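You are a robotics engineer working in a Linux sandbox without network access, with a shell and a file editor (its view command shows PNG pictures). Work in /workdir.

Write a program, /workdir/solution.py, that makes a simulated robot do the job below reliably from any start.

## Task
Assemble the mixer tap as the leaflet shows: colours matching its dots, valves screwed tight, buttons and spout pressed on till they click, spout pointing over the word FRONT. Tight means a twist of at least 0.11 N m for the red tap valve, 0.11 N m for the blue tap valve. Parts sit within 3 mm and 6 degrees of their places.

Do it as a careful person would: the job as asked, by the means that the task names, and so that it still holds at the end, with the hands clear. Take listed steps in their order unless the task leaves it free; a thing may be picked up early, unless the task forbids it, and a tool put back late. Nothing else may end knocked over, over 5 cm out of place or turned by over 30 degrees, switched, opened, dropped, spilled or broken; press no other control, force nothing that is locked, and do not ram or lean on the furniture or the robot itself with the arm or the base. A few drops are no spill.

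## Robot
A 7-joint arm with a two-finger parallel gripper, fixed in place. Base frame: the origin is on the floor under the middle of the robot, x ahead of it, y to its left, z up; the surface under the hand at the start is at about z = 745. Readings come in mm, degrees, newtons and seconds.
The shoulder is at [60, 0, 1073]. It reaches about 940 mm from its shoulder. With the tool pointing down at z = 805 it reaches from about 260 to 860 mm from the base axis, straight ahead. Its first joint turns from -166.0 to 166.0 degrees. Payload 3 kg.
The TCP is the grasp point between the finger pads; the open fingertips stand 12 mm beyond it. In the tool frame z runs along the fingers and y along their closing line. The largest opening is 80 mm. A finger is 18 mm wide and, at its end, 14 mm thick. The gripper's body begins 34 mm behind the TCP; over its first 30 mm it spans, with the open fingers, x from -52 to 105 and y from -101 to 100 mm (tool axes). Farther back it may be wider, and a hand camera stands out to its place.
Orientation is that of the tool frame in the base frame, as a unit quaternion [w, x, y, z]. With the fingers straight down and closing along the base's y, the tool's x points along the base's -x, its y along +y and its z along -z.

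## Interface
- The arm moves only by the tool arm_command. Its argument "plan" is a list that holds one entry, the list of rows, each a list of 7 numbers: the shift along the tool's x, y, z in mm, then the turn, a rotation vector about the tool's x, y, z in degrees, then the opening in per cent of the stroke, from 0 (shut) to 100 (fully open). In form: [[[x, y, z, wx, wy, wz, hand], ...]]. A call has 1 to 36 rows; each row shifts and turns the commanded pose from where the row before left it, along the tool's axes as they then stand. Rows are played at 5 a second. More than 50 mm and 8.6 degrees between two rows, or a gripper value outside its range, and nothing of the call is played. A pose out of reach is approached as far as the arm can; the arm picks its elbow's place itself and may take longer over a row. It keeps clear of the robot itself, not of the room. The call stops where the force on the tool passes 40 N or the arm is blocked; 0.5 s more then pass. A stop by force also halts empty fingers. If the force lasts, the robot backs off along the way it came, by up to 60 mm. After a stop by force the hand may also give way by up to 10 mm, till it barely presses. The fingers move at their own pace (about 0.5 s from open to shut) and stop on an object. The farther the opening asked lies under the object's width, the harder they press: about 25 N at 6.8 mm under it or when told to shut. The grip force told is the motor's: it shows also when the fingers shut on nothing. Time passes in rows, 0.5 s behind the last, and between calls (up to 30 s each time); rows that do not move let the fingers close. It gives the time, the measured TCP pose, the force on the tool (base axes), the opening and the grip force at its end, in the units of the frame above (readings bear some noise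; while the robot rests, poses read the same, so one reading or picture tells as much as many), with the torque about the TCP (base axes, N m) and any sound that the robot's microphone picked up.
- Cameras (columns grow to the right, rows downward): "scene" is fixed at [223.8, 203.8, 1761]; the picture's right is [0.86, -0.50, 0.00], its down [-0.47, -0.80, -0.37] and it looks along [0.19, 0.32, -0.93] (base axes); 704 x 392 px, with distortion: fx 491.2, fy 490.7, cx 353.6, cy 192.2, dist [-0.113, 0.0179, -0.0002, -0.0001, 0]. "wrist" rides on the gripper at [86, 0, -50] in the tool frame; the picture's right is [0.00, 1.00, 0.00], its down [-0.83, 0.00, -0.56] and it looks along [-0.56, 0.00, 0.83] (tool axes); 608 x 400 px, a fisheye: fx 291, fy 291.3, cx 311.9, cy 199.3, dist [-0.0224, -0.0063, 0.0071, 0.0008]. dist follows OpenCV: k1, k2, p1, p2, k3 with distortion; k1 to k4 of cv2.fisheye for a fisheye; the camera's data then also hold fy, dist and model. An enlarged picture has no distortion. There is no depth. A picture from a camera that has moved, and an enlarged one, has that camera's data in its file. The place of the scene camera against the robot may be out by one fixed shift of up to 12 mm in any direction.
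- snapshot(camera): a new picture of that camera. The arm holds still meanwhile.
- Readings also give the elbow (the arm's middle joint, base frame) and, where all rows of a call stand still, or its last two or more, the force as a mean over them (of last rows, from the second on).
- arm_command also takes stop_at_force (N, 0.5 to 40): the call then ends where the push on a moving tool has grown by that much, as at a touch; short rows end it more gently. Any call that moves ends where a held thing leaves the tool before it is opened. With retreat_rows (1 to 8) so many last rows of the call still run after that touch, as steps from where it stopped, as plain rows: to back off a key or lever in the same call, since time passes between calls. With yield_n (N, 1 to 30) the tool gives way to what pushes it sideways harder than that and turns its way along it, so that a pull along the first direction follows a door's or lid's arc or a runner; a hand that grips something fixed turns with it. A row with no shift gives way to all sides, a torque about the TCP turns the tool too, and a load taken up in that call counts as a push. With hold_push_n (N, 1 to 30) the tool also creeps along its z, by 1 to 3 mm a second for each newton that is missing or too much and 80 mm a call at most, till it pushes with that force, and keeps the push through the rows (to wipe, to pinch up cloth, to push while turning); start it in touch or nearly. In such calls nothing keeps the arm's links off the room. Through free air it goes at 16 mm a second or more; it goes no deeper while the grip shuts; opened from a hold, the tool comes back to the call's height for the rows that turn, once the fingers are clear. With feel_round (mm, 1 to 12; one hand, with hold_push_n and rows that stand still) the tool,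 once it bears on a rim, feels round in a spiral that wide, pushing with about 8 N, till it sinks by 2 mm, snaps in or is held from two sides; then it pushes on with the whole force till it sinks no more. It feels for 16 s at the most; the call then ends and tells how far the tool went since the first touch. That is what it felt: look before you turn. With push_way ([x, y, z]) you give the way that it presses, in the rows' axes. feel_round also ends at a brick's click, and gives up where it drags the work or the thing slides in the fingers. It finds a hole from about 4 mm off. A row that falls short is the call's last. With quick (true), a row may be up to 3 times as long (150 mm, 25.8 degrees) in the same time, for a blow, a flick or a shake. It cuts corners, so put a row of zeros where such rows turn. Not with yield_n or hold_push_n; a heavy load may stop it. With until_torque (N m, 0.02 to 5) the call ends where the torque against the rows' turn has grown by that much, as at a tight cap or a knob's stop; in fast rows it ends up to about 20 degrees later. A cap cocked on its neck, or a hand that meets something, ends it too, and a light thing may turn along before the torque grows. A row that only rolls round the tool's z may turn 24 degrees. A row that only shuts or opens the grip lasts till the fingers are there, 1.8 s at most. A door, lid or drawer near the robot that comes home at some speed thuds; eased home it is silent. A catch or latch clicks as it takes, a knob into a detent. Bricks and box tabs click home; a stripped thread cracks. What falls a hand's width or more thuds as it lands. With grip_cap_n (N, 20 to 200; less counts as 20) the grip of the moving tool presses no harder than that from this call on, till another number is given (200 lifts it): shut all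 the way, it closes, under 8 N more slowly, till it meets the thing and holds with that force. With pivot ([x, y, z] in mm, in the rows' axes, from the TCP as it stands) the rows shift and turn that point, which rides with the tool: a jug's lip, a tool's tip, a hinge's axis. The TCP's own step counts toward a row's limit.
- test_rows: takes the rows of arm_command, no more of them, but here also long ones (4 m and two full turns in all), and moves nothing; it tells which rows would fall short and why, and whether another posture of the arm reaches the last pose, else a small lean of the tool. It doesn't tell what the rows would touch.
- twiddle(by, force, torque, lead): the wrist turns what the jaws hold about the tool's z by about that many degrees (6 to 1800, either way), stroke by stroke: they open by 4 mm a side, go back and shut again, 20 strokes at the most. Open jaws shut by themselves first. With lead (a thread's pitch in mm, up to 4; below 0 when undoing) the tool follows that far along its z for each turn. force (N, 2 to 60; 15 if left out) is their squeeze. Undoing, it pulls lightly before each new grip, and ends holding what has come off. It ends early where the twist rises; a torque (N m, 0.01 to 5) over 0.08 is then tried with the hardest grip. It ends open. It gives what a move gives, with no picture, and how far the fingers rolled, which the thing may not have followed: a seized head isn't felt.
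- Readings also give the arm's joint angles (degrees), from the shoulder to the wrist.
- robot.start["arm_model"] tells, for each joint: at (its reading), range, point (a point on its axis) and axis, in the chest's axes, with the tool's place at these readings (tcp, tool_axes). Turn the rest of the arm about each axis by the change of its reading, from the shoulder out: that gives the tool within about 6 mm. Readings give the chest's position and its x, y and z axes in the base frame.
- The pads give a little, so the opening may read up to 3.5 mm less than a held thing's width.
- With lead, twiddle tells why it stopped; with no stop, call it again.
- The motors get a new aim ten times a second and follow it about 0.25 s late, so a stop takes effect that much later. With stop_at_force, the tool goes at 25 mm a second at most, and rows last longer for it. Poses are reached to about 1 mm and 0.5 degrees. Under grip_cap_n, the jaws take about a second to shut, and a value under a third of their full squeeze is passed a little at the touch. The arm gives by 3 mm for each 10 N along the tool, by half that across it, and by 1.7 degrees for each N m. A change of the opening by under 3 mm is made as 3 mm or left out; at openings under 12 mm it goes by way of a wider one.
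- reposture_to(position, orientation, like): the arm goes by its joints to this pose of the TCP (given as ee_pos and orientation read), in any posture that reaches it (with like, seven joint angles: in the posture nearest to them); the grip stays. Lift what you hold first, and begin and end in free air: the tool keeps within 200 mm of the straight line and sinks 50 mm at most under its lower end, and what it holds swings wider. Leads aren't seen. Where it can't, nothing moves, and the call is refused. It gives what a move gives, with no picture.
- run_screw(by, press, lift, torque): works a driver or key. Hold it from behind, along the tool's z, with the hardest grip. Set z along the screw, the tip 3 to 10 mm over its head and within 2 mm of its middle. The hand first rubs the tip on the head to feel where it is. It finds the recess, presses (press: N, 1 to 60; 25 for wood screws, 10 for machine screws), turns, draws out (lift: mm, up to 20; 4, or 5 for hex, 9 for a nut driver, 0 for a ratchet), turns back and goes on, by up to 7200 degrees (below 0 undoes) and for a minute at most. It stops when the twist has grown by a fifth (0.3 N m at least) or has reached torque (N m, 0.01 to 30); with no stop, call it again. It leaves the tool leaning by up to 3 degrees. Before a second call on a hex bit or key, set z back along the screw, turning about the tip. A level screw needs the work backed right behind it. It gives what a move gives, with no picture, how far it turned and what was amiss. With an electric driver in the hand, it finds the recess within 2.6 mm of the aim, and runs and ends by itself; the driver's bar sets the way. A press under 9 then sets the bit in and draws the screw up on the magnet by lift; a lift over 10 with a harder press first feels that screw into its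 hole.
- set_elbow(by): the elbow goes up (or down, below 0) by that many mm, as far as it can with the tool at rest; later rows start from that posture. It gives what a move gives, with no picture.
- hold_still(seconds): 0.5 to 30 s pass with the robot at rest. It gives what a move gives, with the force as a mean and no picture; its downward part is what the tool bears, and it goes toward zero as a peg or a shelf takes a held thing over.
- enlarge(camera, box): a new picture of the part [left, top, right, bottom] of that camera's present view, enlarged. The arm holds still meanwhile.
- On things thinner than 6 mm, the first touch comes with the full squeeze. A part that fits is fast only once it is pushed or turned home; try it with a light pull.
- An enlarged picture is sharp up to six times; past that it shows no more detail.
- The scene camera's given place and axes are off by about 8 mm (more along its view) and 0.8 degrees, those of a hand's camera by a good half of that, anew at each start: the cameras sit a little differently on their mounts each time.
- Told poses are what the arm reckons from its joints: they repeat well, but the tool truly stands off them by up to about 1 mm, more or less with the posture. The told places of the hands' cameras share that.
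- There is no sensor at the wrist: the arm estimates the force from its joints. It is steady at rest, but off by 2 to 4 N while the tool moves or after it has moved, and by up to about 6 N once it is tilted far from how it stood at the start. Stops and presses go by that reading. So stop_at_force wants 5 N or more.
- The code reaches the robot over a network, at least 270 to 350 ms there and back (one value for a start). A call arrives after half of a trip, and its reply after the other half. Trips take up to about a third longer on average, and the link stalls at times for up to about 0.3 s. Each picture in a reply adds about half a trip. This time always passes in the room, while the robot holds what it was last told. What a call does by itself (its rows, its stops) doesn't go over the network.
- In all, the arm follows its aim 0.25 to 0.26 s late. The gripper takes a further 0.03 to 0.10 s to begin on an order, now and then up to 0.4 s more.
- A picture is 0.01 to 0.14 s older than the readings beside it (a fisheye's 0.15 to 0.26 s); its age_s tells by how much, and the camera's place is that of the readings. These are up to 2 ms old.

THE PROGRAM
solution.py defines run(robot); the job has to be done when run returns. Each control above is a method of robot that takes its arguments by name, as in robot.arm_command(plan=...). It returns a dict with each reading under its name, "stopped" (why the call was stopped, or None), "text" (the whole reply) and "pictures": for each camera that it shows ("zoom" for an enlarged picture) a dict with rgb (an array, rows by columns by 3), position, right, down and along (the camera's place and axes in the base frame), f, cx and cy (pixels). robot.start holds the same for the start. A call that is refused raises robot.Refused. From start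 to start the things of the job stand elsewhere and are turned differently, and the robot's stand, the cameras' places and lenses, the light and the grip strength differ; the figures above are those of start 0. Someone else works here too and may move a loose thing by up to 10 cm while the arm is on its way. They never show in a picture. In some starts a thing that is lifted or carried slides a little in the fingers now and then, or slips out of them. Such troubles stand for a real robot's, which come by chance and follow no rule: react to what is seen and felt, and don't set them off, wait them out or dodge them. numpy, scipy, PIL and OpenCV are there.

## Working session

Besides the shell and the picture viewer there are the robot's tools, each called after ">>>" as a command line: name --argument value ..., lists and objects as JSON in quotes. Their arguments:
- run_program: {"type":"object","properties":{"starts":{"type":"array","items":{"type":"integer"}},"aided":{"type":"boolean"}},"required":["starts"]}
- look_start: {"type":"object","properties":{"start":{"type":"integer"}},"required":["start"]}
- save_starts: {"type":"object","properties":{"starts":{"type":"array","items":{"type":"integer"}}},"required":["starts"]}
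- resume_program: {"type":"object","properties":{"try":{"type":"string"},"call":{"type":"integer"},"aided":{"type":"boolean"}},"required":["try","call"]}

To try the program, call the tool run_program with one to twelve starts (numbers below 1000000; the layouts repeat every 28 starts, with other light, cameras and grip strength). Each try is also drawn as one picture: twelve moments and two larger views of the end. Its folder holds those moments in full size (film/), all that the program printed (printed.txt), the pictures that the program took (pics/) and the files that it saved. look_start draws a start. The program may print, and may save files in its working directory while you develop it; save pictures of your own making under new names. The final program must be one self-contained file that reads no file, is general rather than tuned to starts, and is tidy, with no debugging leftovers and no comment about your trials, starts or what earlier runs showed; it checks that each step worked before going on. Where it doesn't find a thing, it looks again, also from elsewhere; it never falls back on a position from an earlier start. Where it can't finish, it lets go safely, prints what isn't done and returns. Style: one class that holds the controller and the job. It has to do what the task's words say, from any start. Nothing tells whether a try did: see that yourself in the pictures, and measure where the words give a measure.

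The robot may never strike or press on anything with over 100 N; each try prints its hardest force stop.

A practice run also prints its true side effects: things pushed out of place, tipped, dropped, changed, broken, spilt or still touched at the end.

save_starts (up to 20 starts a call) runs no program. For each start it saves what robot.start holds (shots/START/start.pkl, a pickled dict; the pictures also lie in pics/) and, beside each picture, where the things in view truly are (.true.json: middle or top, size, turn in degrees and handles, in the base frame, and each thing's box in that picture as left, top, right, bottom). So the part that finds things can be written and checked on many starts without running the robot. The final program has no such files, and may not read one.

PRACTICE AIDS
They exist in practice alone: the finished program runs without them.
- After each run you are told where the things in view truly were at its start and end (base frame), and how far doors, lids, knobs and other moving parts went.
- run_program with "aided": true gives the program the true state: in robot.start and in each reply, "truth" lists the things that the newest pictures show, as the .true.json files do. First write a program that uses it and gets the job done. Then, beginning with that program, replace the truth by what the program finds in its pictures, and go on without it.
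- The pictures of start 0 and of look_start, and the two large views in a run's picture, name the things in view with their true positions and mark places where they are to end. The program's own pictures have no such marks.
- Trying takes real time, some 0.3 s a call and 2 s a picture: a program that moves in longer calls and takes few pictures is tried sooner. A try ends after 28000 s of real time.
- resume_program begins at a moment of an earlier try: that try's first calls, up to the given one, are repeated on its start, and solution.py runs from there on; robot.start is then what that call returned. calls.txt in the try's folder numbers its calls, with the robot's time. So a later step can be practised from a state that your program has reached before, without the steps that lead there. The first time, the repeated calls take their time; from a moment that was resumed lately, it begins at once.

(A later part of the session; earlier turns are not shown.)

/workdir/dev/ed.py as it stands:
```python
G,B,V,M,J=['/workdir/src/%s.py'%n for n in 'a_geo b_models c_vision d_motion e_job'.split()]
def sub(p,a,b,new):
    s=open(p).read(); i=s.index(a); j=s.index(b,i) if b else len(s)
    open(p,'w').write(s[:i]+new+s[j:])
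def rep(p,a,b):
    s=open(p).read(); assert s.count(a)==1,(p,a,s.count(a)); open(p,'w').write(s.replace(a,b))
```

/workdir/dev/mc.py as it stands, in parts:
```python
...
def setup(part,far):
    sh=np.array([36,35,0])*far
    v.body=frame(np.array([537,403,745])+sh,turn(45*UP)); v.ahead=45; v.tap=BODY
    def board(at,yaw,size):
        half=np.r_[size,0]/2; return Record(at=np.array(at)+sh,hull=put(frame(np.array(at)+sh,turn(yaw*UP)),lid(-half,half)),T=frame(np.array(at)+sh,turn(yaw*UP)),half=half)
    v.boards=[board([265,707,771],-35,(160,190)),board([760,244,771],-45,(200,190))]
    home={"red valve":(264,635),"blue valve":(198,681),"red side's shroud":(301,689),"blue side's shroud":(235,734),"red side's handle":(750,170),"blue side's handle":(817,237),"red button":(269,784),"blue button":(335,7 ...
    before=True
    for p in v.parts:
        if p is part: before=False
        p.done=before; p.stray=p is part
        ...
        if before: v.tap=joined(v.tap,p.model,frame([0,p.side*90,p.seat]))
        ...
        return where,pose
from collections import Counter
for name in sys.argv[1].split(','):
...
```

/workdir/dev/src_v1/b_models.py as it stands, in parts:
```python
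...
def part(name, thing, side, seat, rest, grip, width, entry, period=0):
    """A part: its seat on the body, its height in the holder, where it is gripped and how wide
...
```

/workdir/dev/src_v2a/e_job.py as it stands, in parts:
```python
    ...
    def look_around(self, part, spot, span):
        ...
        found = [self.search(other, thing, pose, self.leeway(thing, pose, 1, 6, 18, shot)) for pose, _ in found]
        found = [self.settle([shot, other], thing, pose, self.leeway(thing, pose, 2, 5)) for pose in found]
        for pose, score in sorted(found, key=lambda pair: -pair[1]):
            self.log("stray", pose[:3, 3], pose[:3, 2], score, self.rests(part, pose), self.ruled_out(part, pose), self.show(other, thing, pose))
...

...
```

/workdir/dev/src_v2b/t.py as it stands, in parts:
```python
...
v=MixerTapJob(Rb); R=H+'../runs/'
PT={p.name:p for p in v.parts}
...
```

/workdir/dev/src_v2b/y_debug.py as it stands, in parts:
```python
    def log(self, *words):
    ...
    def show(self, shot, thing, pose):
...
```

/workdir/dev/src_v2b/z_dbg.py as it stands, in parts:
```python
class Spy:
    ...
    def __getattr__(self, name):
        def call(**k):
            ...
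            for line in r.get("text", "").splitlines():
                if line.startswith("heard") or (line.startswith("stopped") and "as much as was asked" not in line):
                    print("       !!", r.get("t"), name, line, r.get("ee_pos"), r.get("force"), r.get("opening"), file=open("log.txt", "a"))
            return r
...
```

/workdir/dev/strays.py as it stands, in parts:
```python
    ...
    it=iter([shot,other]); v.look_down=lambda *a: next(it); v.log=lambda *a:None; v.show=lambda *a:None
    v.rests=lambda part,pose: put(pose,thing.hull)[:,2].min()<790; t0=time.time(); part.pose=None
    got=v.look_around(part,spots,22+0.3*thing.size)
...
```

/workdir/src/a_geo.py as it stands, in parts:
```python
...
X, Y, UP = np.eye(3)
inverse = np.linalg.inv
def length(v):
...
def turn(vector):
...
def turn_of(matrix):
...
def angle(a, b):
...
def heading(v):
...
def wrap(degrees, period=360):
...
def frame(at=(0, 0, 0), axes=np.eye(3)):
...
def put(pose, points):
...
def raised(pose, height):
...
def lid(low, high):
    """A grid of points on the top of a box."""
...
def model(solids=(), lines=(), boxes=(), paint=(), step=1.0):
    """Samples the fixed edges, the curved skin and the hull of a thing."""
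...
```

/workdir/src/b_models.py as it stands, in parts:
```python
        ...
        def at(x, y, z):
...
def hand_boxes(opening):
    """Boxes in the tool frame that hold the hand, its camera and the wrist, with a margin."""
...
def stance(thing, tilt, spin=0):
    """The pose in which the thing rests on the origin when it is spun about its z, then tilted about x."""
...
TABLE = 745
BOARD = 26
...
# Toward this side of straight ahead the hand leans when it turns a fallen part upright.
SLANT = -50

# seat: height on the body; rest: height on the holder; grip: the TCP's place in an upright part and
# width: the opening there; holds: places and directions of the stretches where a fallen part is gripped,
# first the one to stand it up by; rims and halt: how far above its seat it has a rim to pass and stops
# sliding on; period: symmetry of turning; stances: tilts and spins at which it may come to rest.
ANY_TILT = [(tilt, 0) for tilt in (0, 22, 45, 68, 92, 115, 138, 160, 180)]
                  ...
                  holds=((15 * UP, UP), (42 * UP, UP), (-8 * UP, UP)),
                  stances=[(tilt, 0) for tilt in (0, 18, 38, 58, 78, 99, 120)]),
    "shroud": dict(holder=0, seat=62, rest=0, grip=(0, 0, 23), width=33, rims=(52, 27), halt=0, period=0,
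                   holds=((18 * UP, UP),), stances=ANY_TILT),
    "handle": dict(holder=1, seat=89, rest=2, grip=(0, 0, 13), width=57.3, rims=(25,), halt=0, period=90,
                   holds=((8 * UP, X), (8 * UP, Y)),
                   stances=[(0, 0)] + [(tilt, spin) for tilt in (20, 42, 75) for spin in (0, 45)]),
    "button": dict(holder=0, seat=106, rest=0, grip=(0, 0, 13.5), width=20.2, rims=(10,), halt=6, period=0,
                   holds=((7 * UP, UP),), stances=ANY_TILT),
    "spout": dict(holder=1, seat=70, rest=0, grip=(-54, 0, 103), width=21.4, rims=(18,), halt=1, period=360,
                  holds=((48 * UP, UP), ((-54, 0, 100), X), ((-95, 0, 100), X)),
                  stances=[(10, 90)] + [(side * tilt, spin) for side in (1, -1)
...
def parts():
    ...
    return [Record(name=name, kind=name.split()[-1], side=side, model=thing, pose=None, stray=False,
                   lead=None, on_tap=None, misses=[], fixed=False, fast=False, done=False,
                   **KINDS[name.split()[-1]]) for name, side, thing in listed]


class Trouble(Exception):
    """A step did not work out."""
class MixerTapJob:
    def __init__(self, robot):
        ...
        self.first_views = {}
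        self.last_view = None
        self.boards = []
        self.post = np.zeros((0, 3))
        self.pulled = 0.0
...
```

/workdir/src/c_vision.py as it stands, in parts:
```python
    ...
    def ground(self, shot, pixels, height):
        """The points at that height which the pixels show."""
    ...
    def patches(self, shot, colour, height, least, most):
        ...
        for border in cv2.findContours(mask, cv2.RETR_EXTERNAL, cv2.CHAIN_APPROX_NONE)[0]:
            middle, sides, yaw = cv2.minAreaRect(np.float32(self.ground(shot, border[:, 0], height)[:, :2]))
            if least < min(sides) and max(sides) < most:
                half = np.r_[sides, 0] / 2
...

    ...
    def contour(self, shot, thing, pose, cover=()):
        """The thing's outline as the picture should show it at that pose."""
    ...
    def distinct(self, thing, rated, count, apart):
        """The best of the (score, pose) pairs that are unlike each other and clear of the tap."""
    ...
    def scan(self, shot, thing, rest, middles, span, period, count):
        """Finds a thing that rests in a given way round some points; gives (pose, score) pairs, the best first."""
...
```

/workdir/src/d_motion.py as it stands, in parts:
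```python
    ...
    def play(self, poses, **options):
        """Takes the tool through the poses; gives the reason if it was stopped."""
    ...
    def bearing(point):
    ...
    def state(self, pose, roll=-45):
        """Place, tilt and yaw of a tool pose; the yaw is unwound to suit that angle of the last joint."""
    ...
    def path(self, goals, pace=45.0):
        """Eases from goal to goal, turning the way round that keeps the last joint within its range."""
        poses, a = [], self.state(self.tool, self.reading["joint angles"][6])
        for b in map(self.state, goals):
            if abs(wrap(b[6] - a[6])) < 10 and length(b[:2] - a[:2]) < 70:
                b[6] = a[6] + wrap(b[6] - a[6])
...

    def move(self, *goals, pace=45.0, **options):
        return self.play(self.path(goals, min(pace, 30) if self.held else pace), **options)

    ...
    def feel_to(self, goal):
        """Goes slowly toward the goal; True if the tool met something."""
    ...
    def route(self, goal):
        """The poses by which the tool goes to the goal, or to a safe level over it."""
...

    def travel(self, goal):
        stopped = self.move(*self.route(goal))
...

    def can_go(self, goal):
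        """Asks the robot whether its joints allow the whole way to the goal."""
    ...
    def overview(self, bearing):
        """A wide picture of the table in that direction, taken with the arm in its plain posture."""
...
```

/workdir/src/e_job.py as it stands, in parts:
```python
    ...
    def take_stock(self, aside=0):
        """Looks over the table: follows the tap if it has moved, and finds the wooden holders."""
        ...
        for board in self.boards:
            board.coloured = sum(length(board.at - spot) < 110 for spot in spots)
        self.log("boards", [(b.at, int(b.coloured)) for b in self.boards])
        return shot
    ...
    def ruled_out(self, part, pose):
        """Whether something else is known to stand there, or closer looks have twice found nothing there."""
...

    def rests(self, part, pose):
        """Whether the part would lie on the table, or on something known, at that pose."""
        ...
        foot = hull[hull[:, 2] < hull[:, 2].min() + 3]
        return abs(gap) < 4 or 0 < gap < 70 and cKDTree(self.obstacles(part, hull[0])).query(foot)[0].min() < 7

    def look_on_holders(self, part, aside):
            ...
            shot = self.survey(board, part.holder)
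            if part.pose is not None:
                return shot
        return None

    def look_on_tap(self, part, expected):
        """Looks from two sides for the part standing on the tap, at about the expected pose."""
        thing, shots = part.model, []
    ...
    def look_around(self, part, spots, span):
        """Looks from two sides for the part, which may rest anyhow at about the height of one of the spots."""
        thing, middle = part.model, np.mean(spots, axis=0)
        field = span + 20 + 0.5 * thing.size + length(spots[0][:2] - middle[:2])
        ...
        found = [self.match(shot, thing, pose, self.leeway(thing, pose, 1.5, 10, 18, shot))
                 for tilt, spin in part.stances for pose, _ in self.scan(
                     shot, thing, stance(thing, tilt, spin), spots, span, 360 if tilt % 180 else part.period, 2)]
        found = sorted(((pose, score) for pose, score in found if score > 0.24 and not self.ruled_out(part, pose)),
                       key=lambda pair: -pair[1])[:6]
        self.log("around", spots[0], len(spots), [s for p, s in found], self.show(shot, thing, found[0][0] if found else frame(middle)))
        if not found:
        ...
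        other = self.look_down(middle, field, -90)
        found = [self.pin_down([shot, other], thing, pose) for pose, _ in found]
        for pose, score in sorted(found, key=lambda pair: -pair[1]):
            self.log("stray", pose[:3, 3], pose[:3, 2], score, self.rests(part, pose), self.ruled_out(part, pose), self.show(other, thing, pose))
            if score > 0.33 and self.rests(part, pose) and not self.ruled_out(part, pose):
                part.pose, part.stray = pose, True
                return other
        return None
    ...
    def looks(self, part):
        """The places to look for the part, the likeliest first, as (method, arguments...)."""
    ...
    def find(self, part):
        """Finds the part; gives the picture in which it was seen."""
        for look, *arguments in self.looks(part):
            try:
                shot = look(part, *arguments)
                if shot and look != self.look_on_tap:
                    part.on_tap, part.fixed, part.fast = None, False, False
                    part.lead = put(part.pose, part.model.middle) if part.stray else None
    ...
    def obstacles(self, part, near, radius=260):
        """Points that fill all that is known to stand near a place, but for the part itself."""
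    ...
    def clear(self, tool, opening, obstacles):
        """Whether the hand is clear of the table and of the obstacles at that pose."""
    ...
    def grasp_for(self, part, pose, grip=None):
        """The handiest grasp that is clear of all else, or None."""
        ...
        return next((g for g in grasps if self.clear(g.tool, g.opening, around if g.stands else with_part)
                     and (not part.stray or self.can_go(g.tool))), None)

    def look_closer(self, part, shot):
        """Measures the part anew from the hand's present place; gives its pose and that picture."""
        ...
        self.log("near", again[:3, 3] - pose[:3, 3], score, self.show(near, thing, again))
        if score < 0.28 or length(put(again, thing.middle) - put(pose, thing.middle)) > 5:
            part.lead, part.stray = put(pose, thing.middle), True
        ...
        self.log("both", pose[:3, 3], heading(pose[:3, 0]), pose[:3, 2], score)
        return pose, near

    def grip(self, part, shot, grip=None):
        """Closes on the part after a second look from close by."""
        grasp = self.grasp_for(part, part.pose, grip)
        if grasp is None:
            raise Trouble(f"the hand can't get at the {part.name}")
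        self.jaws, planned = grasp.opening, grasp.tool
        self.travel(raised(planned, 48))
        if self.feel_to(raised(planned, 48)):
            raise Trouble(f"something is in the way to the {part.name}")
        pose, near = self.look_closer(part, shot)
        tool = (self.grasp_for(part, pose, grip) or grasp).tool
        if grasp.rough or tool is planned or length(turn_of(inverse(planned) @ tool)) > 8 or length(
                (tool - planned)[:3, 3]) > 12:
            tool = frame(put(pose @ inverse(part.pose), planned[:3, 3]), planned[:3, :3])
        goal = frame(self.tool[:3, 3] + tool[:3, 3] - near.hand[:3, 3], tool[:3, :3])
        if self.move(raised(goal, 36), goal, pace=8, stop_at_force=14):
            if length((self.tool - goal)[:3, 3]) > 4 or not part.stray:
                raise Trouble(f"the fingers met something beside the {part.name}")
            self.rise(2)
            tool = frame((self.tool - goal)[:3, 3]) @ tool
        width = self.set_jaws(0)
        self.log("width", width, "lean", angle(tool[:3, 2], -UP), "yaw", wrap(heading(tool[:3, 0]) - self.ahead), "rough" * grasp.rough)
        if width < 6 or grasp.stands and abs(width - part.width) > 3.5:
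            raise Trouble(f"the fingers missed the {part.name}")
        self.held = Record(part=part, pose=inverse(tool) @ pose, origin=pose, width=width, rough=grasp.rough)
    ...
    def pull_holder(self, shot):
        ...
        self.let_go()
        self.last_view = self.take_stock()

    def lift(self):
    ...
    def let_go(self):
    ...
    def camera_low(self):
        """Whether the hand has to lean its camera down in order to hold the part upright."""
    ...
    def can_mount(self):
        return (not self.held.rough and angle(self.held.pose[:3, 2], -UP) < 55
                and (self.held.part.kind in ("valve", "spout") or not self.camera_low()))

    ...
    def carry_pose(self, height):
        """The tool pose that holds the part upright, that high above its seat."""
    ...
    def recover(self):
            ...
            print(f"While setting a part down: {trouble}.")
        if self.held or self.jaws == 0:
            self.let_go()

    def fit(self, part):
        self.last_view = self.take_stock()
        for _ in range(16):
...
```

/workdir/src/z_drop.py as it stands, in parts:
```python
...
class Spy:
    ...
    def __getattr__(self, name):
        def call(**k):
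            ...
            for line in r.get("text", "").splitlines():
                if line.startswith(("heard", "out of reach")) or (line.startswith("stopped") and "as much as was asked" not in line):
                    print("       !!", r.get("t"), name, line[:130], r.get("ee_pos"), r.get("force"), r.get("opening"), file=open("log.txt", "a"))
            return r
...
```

View /workdir/pics/m1.png

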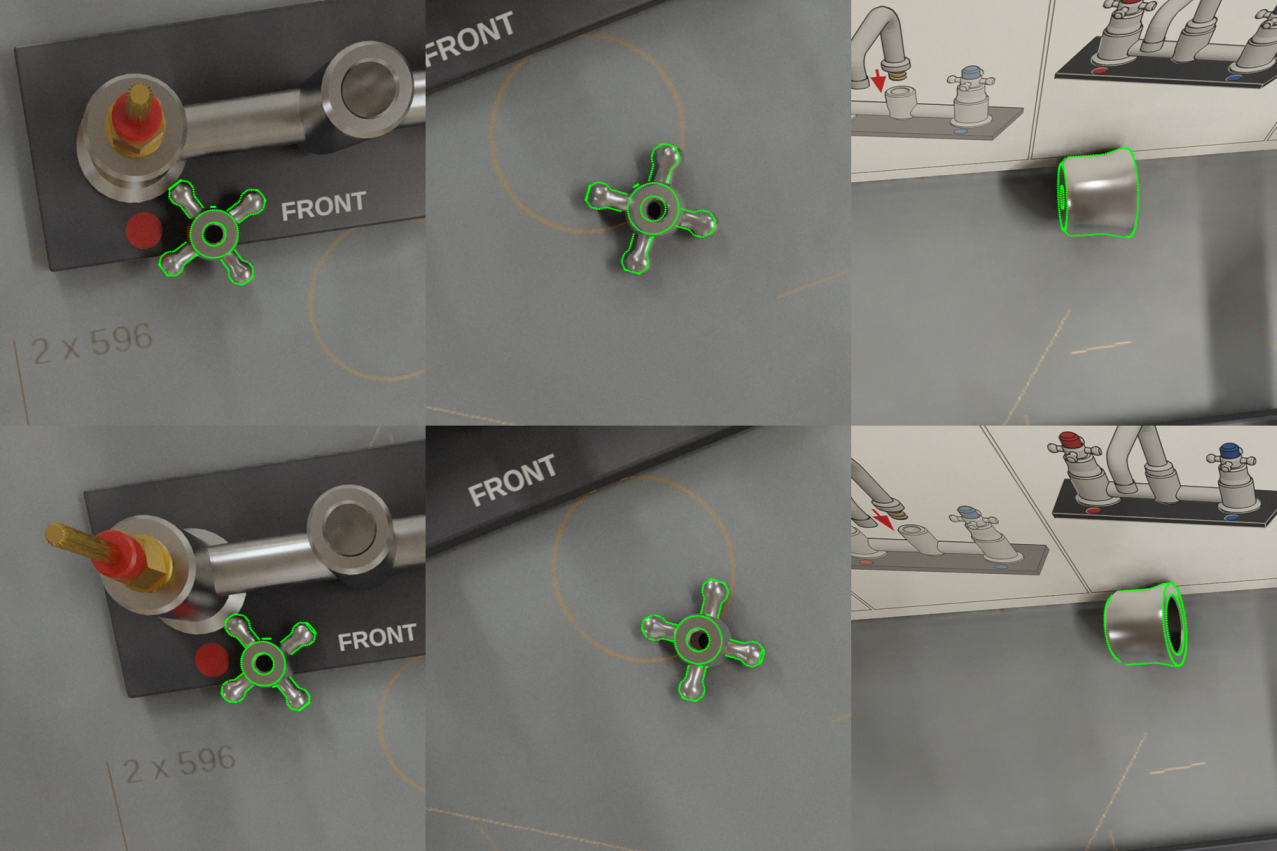

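```bash
cd /workdir && cat > /tmp/e.py <<'P'
exec(open('/workdir/dev/ed.py').read())
rep(J,'''                 for tilt, spin in part.stances for pose, _ in self.scan(
                     shot, thing, stance(thing, tilt, spin), spots, span, 360 if tilt % 180 else part.period, 2)]
        found = sorted(((pose, score) for pose, score in found if score > 0.24 and not self.ruled_out(part, pose)),
                       key=lambda pair: -pair[1])[:6]
''','''                 for (tilt, spin), some in product(part.stances, filter(len, (spots[:1], spots[1:])))
                 for pose, _ in self.scan(shot, thing, stance(thing, tilt, spin), some, span,
                                          360 if tilt % 180 else part.period, 2)]
        found = [(score, pose) for pose, score in found if score > part.sure - 0.08
                 and not self.ruled_out(part, pose) and self.contour(shot, thing, pose, cover).share > 0.5]
        found = self.distinct(thing, found, 7, 3)
''')
rep(J,'''        self.log("around", spots[0], len(spots), [s for p, s in found], self.show(shot, thing, found[0][0] if found else frame(middle)))''','''        self.log("around", spots[0], len(spots), [len(found)], self.show(shot, thing, found[0] if found else frame(middle)))''')
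rep(J,'for pose, _ in found]\n        for pose, score in sorted(found','for pose in found]\n        for pose, score in sorted(found')
rep(J,'thing, middle = part.model, np.mean(spots, axis=0)','thing, middle, cover = part.model, np.mean(spots, axis=0), [(self.tap, self.body)]')
rep(J,'''            if score > 0.33 and self.rests(part, pose) and not self.ruled_out(part, pose):
                part.pose, part.stray = pose, True
''','''            if score > part.sure and self.rests(part, pose) and not self.ruled_out(part, pose):
                part.pose, part.stray = self.grounded(thing, pose), True
''')
rep(J,'''    def rests(self, part, pose):''','''    def grounded(self, thing, pose):
        """The pose set exactly on the table, if it is nearly there."""
        gap = put(pose, thing.hull)[:, 2].min() - self.body[2, 3]
        return raised(pose, -gap) if abs(gap) < 5 else pose

    def rests(self, part, pose):''')
rep(J,'return abs(gap) < 4 or 0 < gap < 70','return abs(gap) < 5 or 0 < gap < 70')
rep(J,'''        return pose, near
''','''        return self.grounded(thing, pose), near
''')
rep(J,'if score < 0.28 or length(put(again','if score < min(0.28, part.sure - 0.03) or length(put(again')
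rep(B,'''# sliding on; period: symmetry of turning; stances: tilts and spins at which it may come to rest.''','''# sliding on; period: symmetry of turning; stances: tilts and spins at which it may come to rest;
# sure: the score from which a fit is believed where the part is not expected.''')
rep(B,'''stances=[(tilt, 0) for tilt in (0, 18, 38, 58, 78, 99, 120)]),''','''stances=[(tilt, 0) for tilt in (0, 18, 38, 58, 78, 99, 120)], sure=0.31),''')
rep(B,'''holds=((18 * UP, UP),), stances=ANY_TILT),''','''holds=((18 * UP, UP),), stances=ANY_TILT, sure=0.37),''')
rep(B,'''for spin in (0, 45)]),''','''for spin in (0, 45)], sure=0.27),''')
rep(B,'''holds=((7 * UP, UP),), stances=ANY_TILT),''','''holds=((7 * UP, UP),), stances=ANY_TILT, sure=0.33),''')
rep(B,'''holds=((48 * UP, UP), ((-54, 0, 100), X), ((-95, 0, 100), X)),''','''holds=((48 * UP, UP), ((-54, 0, 100), X), ((-95, 0, 100), X)), sure=0.34,''')
# board footprints without their side faces
rep(V,'''            middle, sides, yaw = cv2.minAreaRect(np.float32(self.ground(shot, border[:, 0], height)[:, :2]))
''','''            top, foot = (cv2.convexHull(np.float32(self.ground(shot, border[:, 0], z)[:, :2]))
                         for z in (height, height - BOARD))
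            shared = cv2.intersectConvexConvex(top, foot)[1] if colour == "wood" and len(top) > 2 else None
            middle, sides, yaw = cv2.minAreaRect(top if shared is None else shared)
''')
P
python3 /tmp/e.py; sed -i 's/v.rests=lambda part,pose: put(pose,thing.hull)\[:,2\].min()<790/v.rests=lambda part,pose: put(pose,thing.hull)[:,2].min()<777/' dev/strays.py
export OMP_NUM_THREADS=1; (timeout 560 python3 dev/strays.py 0 2 > /tmp/s0.txt 2>&1 & timeout 560 python3 dev/strays.py 1 2 > /tmp/s1.txt 2>&1; wait); cat /tmp/s0.txt /tmp/s1.txt | grep -c OK; cat /tmp/s0.txt /tmp/s1.txt | grep -v OK; cat /tmp/s?.txt | awk '{print $NF}' | sort -n | tail -1
```

```text
30
BAD 026_start17 51 blue side's shroud 2 93 34.3 22
BAD 027_start14 184 blue side's shroud 3 93 94.8 20
31
```

```bash
cd /workdir && cat > /tmp/e.py <<'P'
exec(open('/workdir/dev/ed.py').read())
sub(M,'    def travel(self, goal):','    def can_go(self, goal):','''    def skim(self, poses, goal):
        """The poses lowered so that the held part passes just above what stands below it."""
        def cells(points):
            return tuple(np.clip(points[:, :2] / 5 + 250, 0, 499).astype(int).T)

        points = np.concatenate([self.obstacles(self.held.part, goal[:3, 3], 900),
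                                 *(board.hull + 115 * UP for board in self.boards if not board.surveyed)])
        tops = np.full((500, 500), TABLE + 15.0)
        np.maximum.at(tops, cells(points), points[:, 2])
        tops = ndimage.maximum_filter(tops, 11) + 24
        skin = np.concatenate([put(self.held.pose, self.held.part.model.hull),
                               *(lid(*box) for box in hand_boxes(self.held.width))])
        needs = [self.tool[2, 3]]
        for pose in poses:
            points = put(pose, skin)
            needs.append(pose[2, 3] + (tops[cells(points)] - points[:, 2]).max())
        needs[-1] = max(needs[-1], goal[2, 3])
        rows = np.arange(len(needs))
        heights = (needs - 15 * np.maximum(np.abs(rows - rows[1:, None]) - 1, 0)).max(1)
        return [raised(pose, min(0, height - pose[2, 3])) for pose, height in zip(poses, heights)]

    def travel(self, goal):
        poses = self.path(self.route(goal))
        stopped = self.play(self.skim(poses, goal) if self.held else poses)
        if stopped:
            raise Trouble(f"the arm was stopped on its way: {stopped}")

''')
rep(M,'''        poses, a = [], self.state(self.tool, self.reading["joint angles"][6])
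''','''        poses, a = [], self.state(self.tool, self.reading["joint angles"][6])
        pace = min(pace, 30) if self.held else pace
''')
rep(M,'self.path(goals, min(pace, 30) if self.held else pace)','self.path(goals, pace)')
rep(J,'''            board.coloured = sum(length(board.at - spot) < 110 for spot in spots)
''','''            board.coloured, board.surveyed = sum(length(board.at - spot) < 110 for spot in spots), False
''')
rep(J,'''            if part.pose is not None:
                return shot
        return None

    def look_on_tap''','''            if part.pose is not None:
                board.surveyed = True
                return shot
        return None

    def look_on_tap''')
# time bound
rep(J,'''        for look, *arguments in self.looks(part):
            try:
''','''        for look, *arguments in self.looks(part):
            if self.reading["t"] > self.deadline:
                break
            try:
''')
rep(J,'''        self.last_view = self.take_stock()
        for _ in range(16):''','''        self.last_view, self.deadline = self.take_stock(), self.reading["t"] + PATIENCE
        for _ in range(16):''')
rep(B,'        self.last_view = None\n','        self.last_view = None\n        self.deadline = 0.0\n')
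rep(B,'SLANT = -50\n','SLANT = -50\n# Seconds after which a part is given up.\nPATIENCE = 1200\n')
# failed grasps
rep(B,'misses=[], fixed','misses=[], failed=[], fixed')
rep(J,'''                     and (not part.stray or self.can_go(g.tool))), None)
''','''                     and (not part.stray or self.untried(part, g.tool) and self.can_go(g.tool))), None)

    @staticmethod
    def untried(part, tool):
        return all(length((tool - other)[:3, 3]) > 12 or length(turn_of(inverse(other) @ tool)) > 14
                   for other in part.failed)
''')
sub(J,'    def grip(self, part, shot, grip=None):','        if self.move(raised(goal, 36), goal','''    def grip(self, part, shot, grip=None):
        grasp = self.grasp_for(part, part.pose, grip)
        if grasp is None:
            part.failed.clear()
            raise Trouble(f"the hand can't get at the {part.name}")
        try:
            self.close_on(part, shot, grasp, grip)
        except Trouble:
            part.failed.append(grasp.tool)
            raise

    def close_on(self, part, shot, grasp, grip):
        """Goes to the grasp and shuts the fingers, after a second look from close by."""
        self.jaws, planned = grasp.opening, grasp.tool
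        self.travel(raised(planned, 48))
        if self.feel_to(raised(planned, 48)):
            raise Trouble(f"something is in the way to the {part.name}")
        pose, near = self.look_closer(part, shot)
        tool = frame(put(pose @ inverse(part.pose), planned[:3, 3]), planned[:3, :3])
        better = None if grasp.rough else self.grasp_for(part, pose, grip)
        if better and length(turn_of(inverse(tool) @ better.tool)) < 8 and length((better.tool - tool)[:3, 3]) < 8:
            tool = better.tool
        goal = frame(self.tool[:3, 3] + tool[:3, 3] - near.hand[:3, 3], tool[:3, :3])
''')
rep(J,'''        return (not self.held.rough and angle(self.held.pose[:3, 2], -UP) < 55
                and (self.held.part.kind in ("valve", "spout") or not self.camera_low()))''','''        kind, lean = self.held.part.kind, angle(self.held.pose[:3, 2], -UP)
        return (not self.held.rough and lean < (20 if kind == "handle" else 55)
                and (kind in ("valve", "spout") or not self.camera_low()))''')
rep(J,'''        if self.held or self.jaws == 0:
            self.let_go()
''','''        if self.held or self.jaws == 0:
            self.let_go()
        if np.abs(self.reading["joint angles"][2:5:2]).max() > 45:
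            self.overview(self.outlook)
''')
for Z in ('/workdir/src/z_drop.py','/workdir/src/z_dbg.py'):
    rep(Z,'r.get("opening"), file','r.get("opening"), r.get("joint angles"), file')
rep('/workdir/src/z_dbg.py','if line.startswith("heard") or','if line.startswith(("heard", "out of reach")) or')
rep('/workdir/src/z_dbg.py','name, line, r.get','name, line[:130], r.get')
P
python3 /tmp/e.py && ./mk.sh z_dbg && python3 dev/lint.py && sed -i 's/return Record(at=np.array(at)+sh,hull/return Record(surveyed=False,at=np.array(at)+sh,hull/' dev/mc.py && cat > /tmp/a.py <<'P'
src=open('/workdir/dev/mc.py').read(); exec(src[:src.index('from collections')])
for name,home in (("red valve",(264,635)),("blue valve",(198,681)),("red side's shroud",(301,689)),("blue side's shroud",(235,734)),("red side's handle",(750,170)),("blue side's handle",(817,237)),("red button",(269,784)),("blue button",(335,738)),("spout",(771,325))):
    part=PT[name]; setup(part,0); part.stray=False; v.boards[part.holder].surveyed=True
    pose=frame(np.r_[home,771+part.rest],turn(45*UP)); part.pose=pose; v.held=None
    g=v.grasp_for(part,pose)
    if g is None: pose=frame([-30,-30,0])@pose; g=v.grasp_for(part,pose)
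    v.held=Record(part=part,pose=inverse(g.tool)@pose,origin=pose,width=part.width,rough=False); v.tool=raised(g.tool,26)
    v.reading={'opening':part.width,'joint angles':[0]*6+[wrap(v.bearing(v.tool[:3,3])+180-heading(v.tool[:3,0]))],'t':0}
    goal=v.carry_pose(part.rims[0]+17); t0=time.time()
    P=v.skim(v.path(v.route(goal)),goal); rows=np.array(v.rows(P))
    L=[inverse(v.body)@p for p in P]
    print(name,len(P),'max step',length(rows[:,:3]).max().round(1),length(rows[:,3:6]).max().round(1),round(time.time()-t0,2),'end',round(P[-1][2,3]-goal[2,3]))
    print('   ',' '.join('%d,%d:%d'%(l[0,3],l[1,3],put(l@v.held.pose,part.model.hull)[:,2].min()) for l in L[::3]))
P
python3 /tmp/a.py
```

```text
unknown self. set()
unused methods set()
unused attrs set()
undefined set()
unused top set()
long lines [1522, 1526, 1540, 1541]
red valve 19 max step 33.4 6.7 0.02 end 7
    -28,357:41 -28,357:51 -28,357:51 -25,327:51 -16,238:56 -6,149:86 0,89:86
blue valve 41 max step 33.2 3.5 0.03 end 28
    -43,436:41 -43,436:51 -43,436:51 -68,425:51 -137,395:39 -145,383:39 -145,303:39 -145,215:39 -145,126:64 -145,37:39 -145,-51:39 -145,-81:64 -87,-84:106 -8,-89:106
red side's shroud 19 max step 31.9 2.6 0.02 end 7
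    35,369:60 35,369:66 35,369:66 28,313:62 17,229:107 7,145:137 0,90:137
blue side's shroud 43 max step 32.7 2.3 0.03 end 7
    20,447:60 20,447:63 20,447:63 -34,432:49 -117,410:49 -145,402:38 -145,345:38 -145,260:38 -145,175:49 -145,89:80 -145,4:65 -145,-72:80 -136,-81:107 -58,-86:137 0,-90:137
red side's handle 38 max step 32.7 7.2 0.03 end 7
    -14,-315:62 -14,-315:101 -14,-315:101 -66,-302:100 -137,-285:96 -145,-275:114 -145,-199:115 -145,-115:80 -145,-31:66 -145,52:91 -145,80:91 -87,84:136 -8,89:138
blue side's handle 39 max step 32.7 7.8 0.03 end 7
    38,-315:62 38,-315:102 38,-315:102 -14,-306:102 -92,-292:96 -145,-283:80 -145,-266:115 -145,-216:115 -145,-165:110 -145,-114:93 -145,-80:91 -116,-82:121 -29,-88:138
red button 22 max step 32.7 2.3 0.02 end 5
    79,458:51 79,458:50 79,458:60 67,402:63 49,317:62 30,231:107 12,146:137 0,90:138
blue button 44 max step 31.9 2.3 0.03 end 5
    94,379:52 94,379:50 94,379:50 40,371:50 -38,358:50 -118,345:50 -145,341:39 -145,285:39 -145,200:51 -145,116:96 -145,31:95 -145,-52:90 -145,-80:90 -87,-84:131 -8,-89:138
spout 71 max step 30.4 8.0 0.06 end 7
    56,-220:41 56,-220:50 56,-220:50 51,-220:50 38,-218:50 24,-217:81 10,-215:126 -3,-214:126 -16,-212:81 -30,-211:49 -44,-209:50 -58,-208:53 -71,-206:61 -85,-205:46 -99,-203:49 -112,-202:50 -126,-200:78 -140,-199:68 -144,-198:50 -145,-141:50 -145,-56:39 -145,0:49 -122,0:94 -60,0:94
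```

```bash
cd /workdir; ls; wc -l src/*.py; cat src/mk.sh 2>/dev/null || cat mk.sh
```

```text
dev
drop.sh
lg.sh
mk.sh
mont.py
pics
runs
shots
show.sh
solution.py
src
start0
  172 src/a_geo.py
  172 src/b_models.py
  254 src/c_vision.py
  200 src/d_motion.py
  702 src/e_job.py
   26 src/fitm.py
   32 src/t.py
   14 src/t1.py
   23 src/t2.py
   19 src/t3.py
   16 src/t4.py
   17 src/t5.py
    9 src/t6.py
   27 src/y_debug.py
   20 src/z_dbg.py
   62 src/z_drop.py
   17 src/z_exp.py
    3 src/z_run.py
   45 src/z_stat.py
 1830 total
#!/bin/bash
cd /workdir/src; cat a_geo.py b_models.py c_vision.py d_motion.py e_job.py y_debug.py ${1:-z_run}.py > /workdir/solution.py; python3 -m pyflakes /workdir/solution.py 2>/dev/null; python3 -c "import ast;ast.parse(open('/workdir/solution.py').read())"
```

```bash
cd /workdir; cat src/a_geo.py src/b_models.py
```

```text
"""Assembles the mixer tap: valves, shrouds, cross handles, buttons, spout.

Things are found by fitting the outlines of small 3-D models to pictures of the
wrist camera. Lengths are in mm, angles in degrees, poses are 4 x 4 matrices.
"""
from itertools import chain, product
from types import SimpleNamespace as Record

import cv2
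import numpy as np
from scipy import ndimage
from scipy.optimize import least_squares
from scipy.spatial import cKDTree
from scipy.spatial.transform import Rotation

X, Y, UP = np.eye(3)
inverse = np.linalg.inv


def length(v):
    return np.linalg.norm(v, axis=-1)


def unit(v):
    return v / np.maximum(length(v), 1e-9)[..., None]


def turn(vector):
    return Rotation.from_rotvec(vector, degrees=True).as_matrix()


def turn_of(matrix):
    return Rotation.from_matrix(matrix[:3, :3]).as_rotvec(degrees=True)


def swing(a, b):
    """The shortest turn that takes direction a to direction b, as a vector."""
    return unit(np.cross(a, b)) * angle(a, b)


def angle(a, b):
    return np.degrees(np.arccos(np.clip(a @ b, -1, 1)))


def heading(v):
    return np.degrees(np.arctan2(v[1], v[0]))


def wrap(degrees, period=360):
    return (degrees + period / 2) % period - period / 2


def frame(at=(0, 0, 0), axes=np.eye(3)):
    pose = np.eye(4)
    pose[:3, :3], pose[:3, 3] = axes, at
    return pose


def put(pose, points):
    return np.asarray(points, float) @ pose[:3, :3].T + pose[:3, 3]


def shifted(pose, change):
    """The pose after a shift and a turn about its own origin, both in base axes."""
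    return frame(pose[:3, 3] + change[:3], turn(change[3:]) @ pose[:3, :3])


def raised(pose, height):
    return frame(pose[:3, 3] + height * UP, pose[:3, :3])


def ways_of(*sizes, axes=np.eye(3), pivot=(0, 0, 0)):
    """Ways of changing a pose: shifts along the axes and turns about them, of these sizes.
    The turns go round the pivot, which is counted from the pose's origin."""
    both = np.kron(np.eye(2), axes[:3, :3])
    ways = np.array([both[:, k] * size for k, size in enumerate(sizes) if size])
    ways[:, :3] += np.cross(pivot, np.radians(ways[:, 3:]))
    return ways


def pointing(yaw, lean=0.0):
    """Tool axes: fingers down, camera side toward yaw, fingers leaning to that side."""
    return turn(yaw * UP) @ np.diag([1.0, -1, -1]) @ turn(lean * Y)


def lathe(profile, at=(0, 0, 0), axis=UP):
    """A turned solid. Profile rows: radius, height, and 1 where a rim shows."""
    radius, height, rim = np.array(profile, float).T
    return Record(radius=radius, height=height, rim=rim, at=np.array(at, float), axis=unit(axis))


def pipe(path, radius):
    path = np.array(path, float)
    return [lathe([(radius, 0, 0), (radius, length(b - a), 0)], a, b - a)
            for a, b in zip(path, path[1:])]


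def ring(radius, at, axis=UP, count=48):
    """Corners of a closed polygon round an axis."""
    arc = np.linspace(0, 2 * np.pi, count + 1)[:, None]
    side = unit(np.cross(Y, axis) if abs(axis[1]) < 0.9 else X)
    return at + radius * (np.cos(arc) * side + np.sin(arc) * np.cross(axis, side))


def lid(low, high):
    """A grid of points on the top of a box."""
    xs, ys = (np.linspace(a, b, int((b - a) / 8) + 2) for a, b in zip(low[:2], high[:2]))
    return np.array([(x, y, high[2]) for x in xs for y in ys])


def model(solids=(), lines=(), boxes=(), paint=(), step=1.0):
    """Samples the fixed edges, the curved skin and the hull of a thing."""
    lines, edges, skin = list(lines), [], []
    for s in solids:
        lines += [ring(r, s.at + h * s.axis, s.axis)
                  for r, h, rim in zip(s.radius, s.height, s.rim) if rim]
        for r, h, dr, dh in zip(s.radius, s.height, np.diff(s.radius), np.diff(s.height)):
            count = max(1, round(np.hypot(dr, dh) / step))
            skin += [[*(s.at + (h + k * dh) * s.axis), *s.axis, r + k * dr, dr / dh]
                     for k in (np.arange(count) + 0.5) / count if dh > 0.05]
    for line in map(np.array, lines):
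        run = np.r_[0, np.cumsum(length(np.diff(line, axis=0)))]
        for d in np.arange(step / 2, run[-1], step):
            k = np.searchsorted(run, d) - 1
            along = unit(line[k + 1] - line[k])
            edges.append([*(line[k] + (d - run[k]) * along), *along])
    edges, skin = np.reshape(edges, (-1, 6)), np.reshape(skin, (-1, 8))
    hull = np.concatenate([edges[::4, :3], *(ring(s[6], s[:3], s[3:6], 12) for s in skin[::4]),
                           *(lid(*box) for box in boxes)])
    return Record(solids=solids, boxes=np.reshape(boxes, (-1, 2, 3)), paint=dict(paint), edges=edges, skin=skin,
                  hull=hull, middle=(hull.min(0) + hull.max(0)) / 2, size=np.ptp(hull, axis=0).max())


def joined(thing, other, pose):
    """One model of two things; the pose is that of the other in the first."""
    def moved(rows):
        return np.c_[put(pose, rows[:, :3]), rows[:, 3:6] @ pose[:3, :3].T, rows[:, 6:]]

    solids = [Record(**{**vars(s), "at": put(pose, s.at), "axis": pose[:3, :3] @ s.axis}) for s in other.solids]
    return Record(**{**vars(thing), "solids": thing.solids + solids, "edges": np.r_[thing.edges, moved(other.edges)],
                     "skin": np.r_[thing.skin, moved(other.skin)], "hull": np.r_[thing.hull, put(pose, other.hull)]})


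def inside(thing, points):
    within = np.zeros(points.shape[:-1], bool)
    for s in thing.solids:
        height = (points - s.at) @ s.axis
        radius = length(points - s.at - height[..., None] * s.axis)
        within |= radius < np.interp(height, s.height, s.radius, 0, 0) - 0.25
    for low, high in thing.boxes:
        within |= ((points > low) & (points < high)).all(-1)
    return within


def hidden(thing, points, eye):
    """Tells for each point whether the thing stands between it and the eye."""
    return inside(thing, points[:, None] + unit(eye - points)[:, None] * np.geomspace(0.7, 160, 48)[:, None]).any(1)


def outline(thing, eye):
    """Points and tangents of the thing's edges and of its silhouettes as seen from the eye."""
    middle, axis, radius, slope = np.split(thing.skin, [3, 6, 7], axis=1)
    above = ((eye - middle) * axis).sum(1, keepdims=True)
    aside = eye - middle - above * axis
    cosine = (radius + slope * above) / np.maximum(length(aside)[:, None], 1e-6)
    rows = [thing.edges]
    for sine in np.sqrt(np.maximum(1 - cosine ** 2, 0)) * np.array([1, -1])[:, None, None]:
        out = cosine * unit(aside) + sine * np.cross(axis, unit(aside))
        point = middle + radius * out
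        rows.append(np.c_[point, unit(np.cross(out - slope * axis, eye - point))][sine[:, 0] != 0])
    return np.concatenate(rows)


def valve_model(colour):
    corners = ring(10.9, 0 * UP, count=6)
    return model(
        [lathe([(7.3, -18, 1), (7.3, -10, 0), (8.3, -10, 0), (9.3, -9, 1), (9.3, 0, 0),
                (12, 0, 1), (12, 2, 1), (9.4, 2, 0), (9.4, 16, 0), (9, 16, 0), (9, 21.5, 0),
                (8, 22.5, 1), (4, 22.5, 0), (4, 51, 1), (3.2, 52, 1)])],
        [corners + 16 * UP] + [[c + 2 * UP, c + 16 * UP] for c in corners[:6]],
        paint={colour: ring(9.05, 18.5 * UP)})


def button_model(colour):
    return model([lathe([(10.5, 0, 1), (10.5, 11, 1), (7, 13.2, 0), (0.1, 14, 0)])],
                 paint={colour: np.r_[ring(10.55, 5 * UP), ring(9.5, 11.8 * UP)]})


def shroud_model():
    return model([lathe([(18.4, 0, 1), (18.4, 2, 0), (16.5, 10, 0), (16.5, 24.5, 0), (14, 27, 1)])],
                 [ring(4.75, 27.05 * UP), ring(13.5, -0.05 * UP)])


def handle_model():
    arm = [(4, 12, 0), (4, 19.5, 0), (5.8, 22.5, 0), (5.8, 26, 0), (3.3, 29, 1)]
    return model([lathe([(11.1, 0, 0), (12.5, 1.4, 0), (12.5, 14.6, 0), (11.1, 16, 1)])]
                 + [lathe(arm, 8 * UP, way) for way in (X, Y, -X, -Y)],
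                 [ring(5.4, 16.05 * UP)])


def spout_model():
    """Origin under the collar; the outlet lies toward -x."""
    arc = np.linspace(0, np.pi / 2, 6)
    path = ([(0, 0, 16)] + [(34 * np.cos(a) - 34, 0, 66.2 + 34 * np.sin(a)) for a in arc]
            + [(-115.2 - 20 * np.sin(a), 0, 80.2 + 20 * np.cos(a)) for a in arc] + [(-135.2, 0, 62)])
    return model(pipe(path, 11) + [
        lathe([(9.5, -18, 1), (9.5, 0, 0), (15.9, 0, 1), (15.9, 10.8, 1), (11, 16, 1)]),
        lathe([(12, 47, 1), (12, 62, 1)], (-135.2, 0, 0))],
        [ring(9.5, z * UP) for z in (-13.7, -11.9, -6.6, -4.8)], step=2)


def column_model(outer, face, bore, at=0 * UP):
    """A socket column, from its top face down."""
    return ([lathe([(outer, -25, 0), (outer, face - outer, 1), (face, 0, 1)], at)],
            [ring(bore, at + 0.05 * UP)])


def body_model():
    """Origin on the table; FRONT lies toward -x, the red side toward +y."""
    solids, lines, paint = [], [], {}
    for colour, y in (("red", 90), ("blue", -90)):
        column, bore = column_model(20.9, 18.9, 10.7, np.array([0, y, 62]))
        dot = np.array([-41, y, 12.3])
        solids += column
        lines += bore + [ring(9, dot)]
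        paint[colour] = ring(5, dot)
    column, bore = column_model(18, 16, 11, 70 * UP)
    boxes = [((-55, -140, 0), (55, 140, 12)), ((-21, -111, 12), (21, 111, 37)), ((-12, -70, 37), (12, 70, 54))]
    return model(solids + column, lines + bore, boxes, paint, step=1.5)


def finger_model(opening):
    """The fingers in the tool frame, with the borders of their dark pads."""
    lines, boxes = [], []
    for side in (1, -1):
        def at(x, y, z):
            return np.array([x, side * (opening / 2 + y), z])
        lines += [[at(8.6, 0.8, -5.8), at(8.6, 7.5, -5.8)], [at(-8.6, 0.8, -5.8), at(-8.6, 7, -5.8)],
                  [at(8.6, 9.4, -5), at(8.6, 9.6, 8)]]
        boxes += [np.sort([at(-8.4, 0, -5.6), at(8.4, 15, 12)], axis=0),
                  np.sort([at(-10, 12, -36), at(10, 40, -8)], axis=0)]
    return model(lines=lines, boxes=boxes, step=0.4)


def hand_boxes(opening):
    """Boxes in the tool frame that hold the hand, its camera and the wrist, with a margin."""
    boxes = [((-24, -105, -112), (24, 105, -32)), ((-56, -20, -91), (-24, 20, -46)),
             ((70, -16, -90), (108, 16, -34)), ((24, -16, -90), (70, 16, -55)),
             ((-47, -47, -150), (47, 47, -105)), ((-95, -95, -260), (95, 95, -150))]
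    for width, inner, outer, back, front in ((9.2, -1, 16, -6, 12.7), (11, 2, 26, -20, -6), (13, 8, 40, -32, -20)):
        boxes += [((-width, side * (opening / 2 + inner), back), (width, side * (opening / 2 + outer), front))
                  for side in (1, -1)]
    return np.sort(np.array(boxes, float), axis=1)


def corners(boxes):
    return np.array([box[pick, range(3)] for box in boxes for pick in np.ndindex(2, 2, 2)])


def stance(thing, tilt, spin=0):
    """The pose in which the thing rests on the origin when it is spun about its z, then tilted about x."""
    axes = turn(tilt * X) @ turn(spin * UP)
    return frame(-np.r_[(axes @ thing.middle)[:2], (thing.hull @ axes[2]).min()], axes)


# The wrist camera's told pose in the tool frame; its axes are right, down, along.
MOUNT = frame((86.2, 0, -50.5), turn(-34.2 * Y) @ turn(90 * UP))
EDGE_WAYS = 12
SHOULDER = np.array([60, 0, 1073])
TABLE = 745
BOARD = 26
BODY = body_model()
# The room behind the body that is left to the leaflet: where its foot may begin, and how it leans back.
LEAFLET, SLOPE = 150, 0.7
# Toward this side of straight ahead the hand leans when it turns a fallen part upright.
SLANT = -50
# Seconds after which a part is given up.
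PATIENCE = 1200

# seat: height on the body; rest: height on the holder; grip: the TCP's place in an upright part and
# width: the opening there; holds: places and directions of the stretches where a fallen part is gripped,
# first the one to stand it up by; rims and halt: how far above its seat it has a rim to pass and stops
# sliding on; period: symmetry of turning; stances: tilts and spins at which it may come to rest;
# sure: the score from which a fit is believed where the part is not expected.
ANY_TILT = [(tilt, 0) for tilt in (0, 22, 45, 68, 92, 115, 138, 160, 180)]
KINDS = {
    "valve": dict(holder=0, seat=62, rest=0, grip=(0, 0, 20.5), width=18.4, rims=(18,), halt=5.5, period=60,
                  holds=((15 * UP, UP), (42 * UP, UP), (-8 * UP, UP)),
                  stances=[(tilt, 0) for tilt in (0, 18, 38, 58, 78, 99, 120)], sure=0.31),
    "shroud": dict(holder=0, seat=62, rest=0, grip=(0, 0, 23), width=33, rims=(52, 27), halt=0, period=0,
                   holds=((18 * UP, UP),), stances=ANY_TILT, sure=0.37),
    "handle": dict(holder=1, seat=89, rest=2, grip=(0, 0, 13), width=57.3, rims=(25,), halt=0, period=90,
                   holds=((8 * UP, X), (8 * UP, Y)),
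                   stances=[(0, 0)] + [(tilt, spin) for tilt in (20, 42, 75) for spin in (0, 45)], sure=0.27),
    "button": dict(holder=0, seat=106, rest=0, grip=(0, 0, 13.5), width=20.2, rims=(10,), halt=6, period=0,
                   holds=((7 * UP, UP),), stances=ANY_TILT, sure=0.33),
    "spout": dict(holder=1, seat=70, rest=0, grip=(-54, 0, 103), width=21.4, rims=(18,), halt=1, period=360,
                  holds=((48 * UP, UP), ((-54, 0, 100), X), ((-95, 0, 100), X)), sure=0.34,
                  stances=[(10, 90)] + [(side * tilt, spin) for side in (1, -1)
                                        for tilt, spin in ((92, 0), (112, 0), (72, 0), (92, 16), (92, -16))]),
}


def parts():
    """The parts in the leaflet's order."""
    shroud, handle = shroud_model(), handle_model()
    sides = (("red", 1), ("blue", -1))
    listed = ([(f"{colour} valve", side, valve_model(colour)) for colour, side in sides]
              + [(f"{colour} side's shroud", side, shroud) for colour, side in sides]
              + [(f"{colour} side's handle", side, handle) for colour, side in sides]
              + [(f"{colour} button", side, button_model(colour)) for colour, side in sides]
              + [("spout", 0, spout_model())])
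    return [Record(name=name, kind=name.split()[-1], side=side, model=thing, pose=None, stray=False,
                   lead=None, on_tap=None, misses=[], failed=[], fixed=False, fast=False, done=False,
                   **KINDS[name.split()[-1]]) for name, side, thing in listed]


class Trouble(Exception):
    """A step did not work out."""


class MixerTapJob:
    def __init__(self, robot):
        self.robot = robot
        self.chance = np.random.default_rng(1)
        self.camera_fix = np.zeros(6)
        self.white = np.ones(3, np.float32)
        self.reading = robot.start
        self.lens = self.develop(robot.start["pictures"]["wrist"])
        self.tool = self.measured()
        self.jaws = 80.0
        self.snapped = False
        self.tap = BODY
        self.body = None
        self.ahead = 0.0
        self.outlook = 0.0
        self.first_views = {}
        self.last_view = None
        self.deadline = 0.0
        self.boards = []
        self.post = np.zeros((0, 3))
        self.pulled = 0.0
        self.held = None
        self.parts = parts()
```

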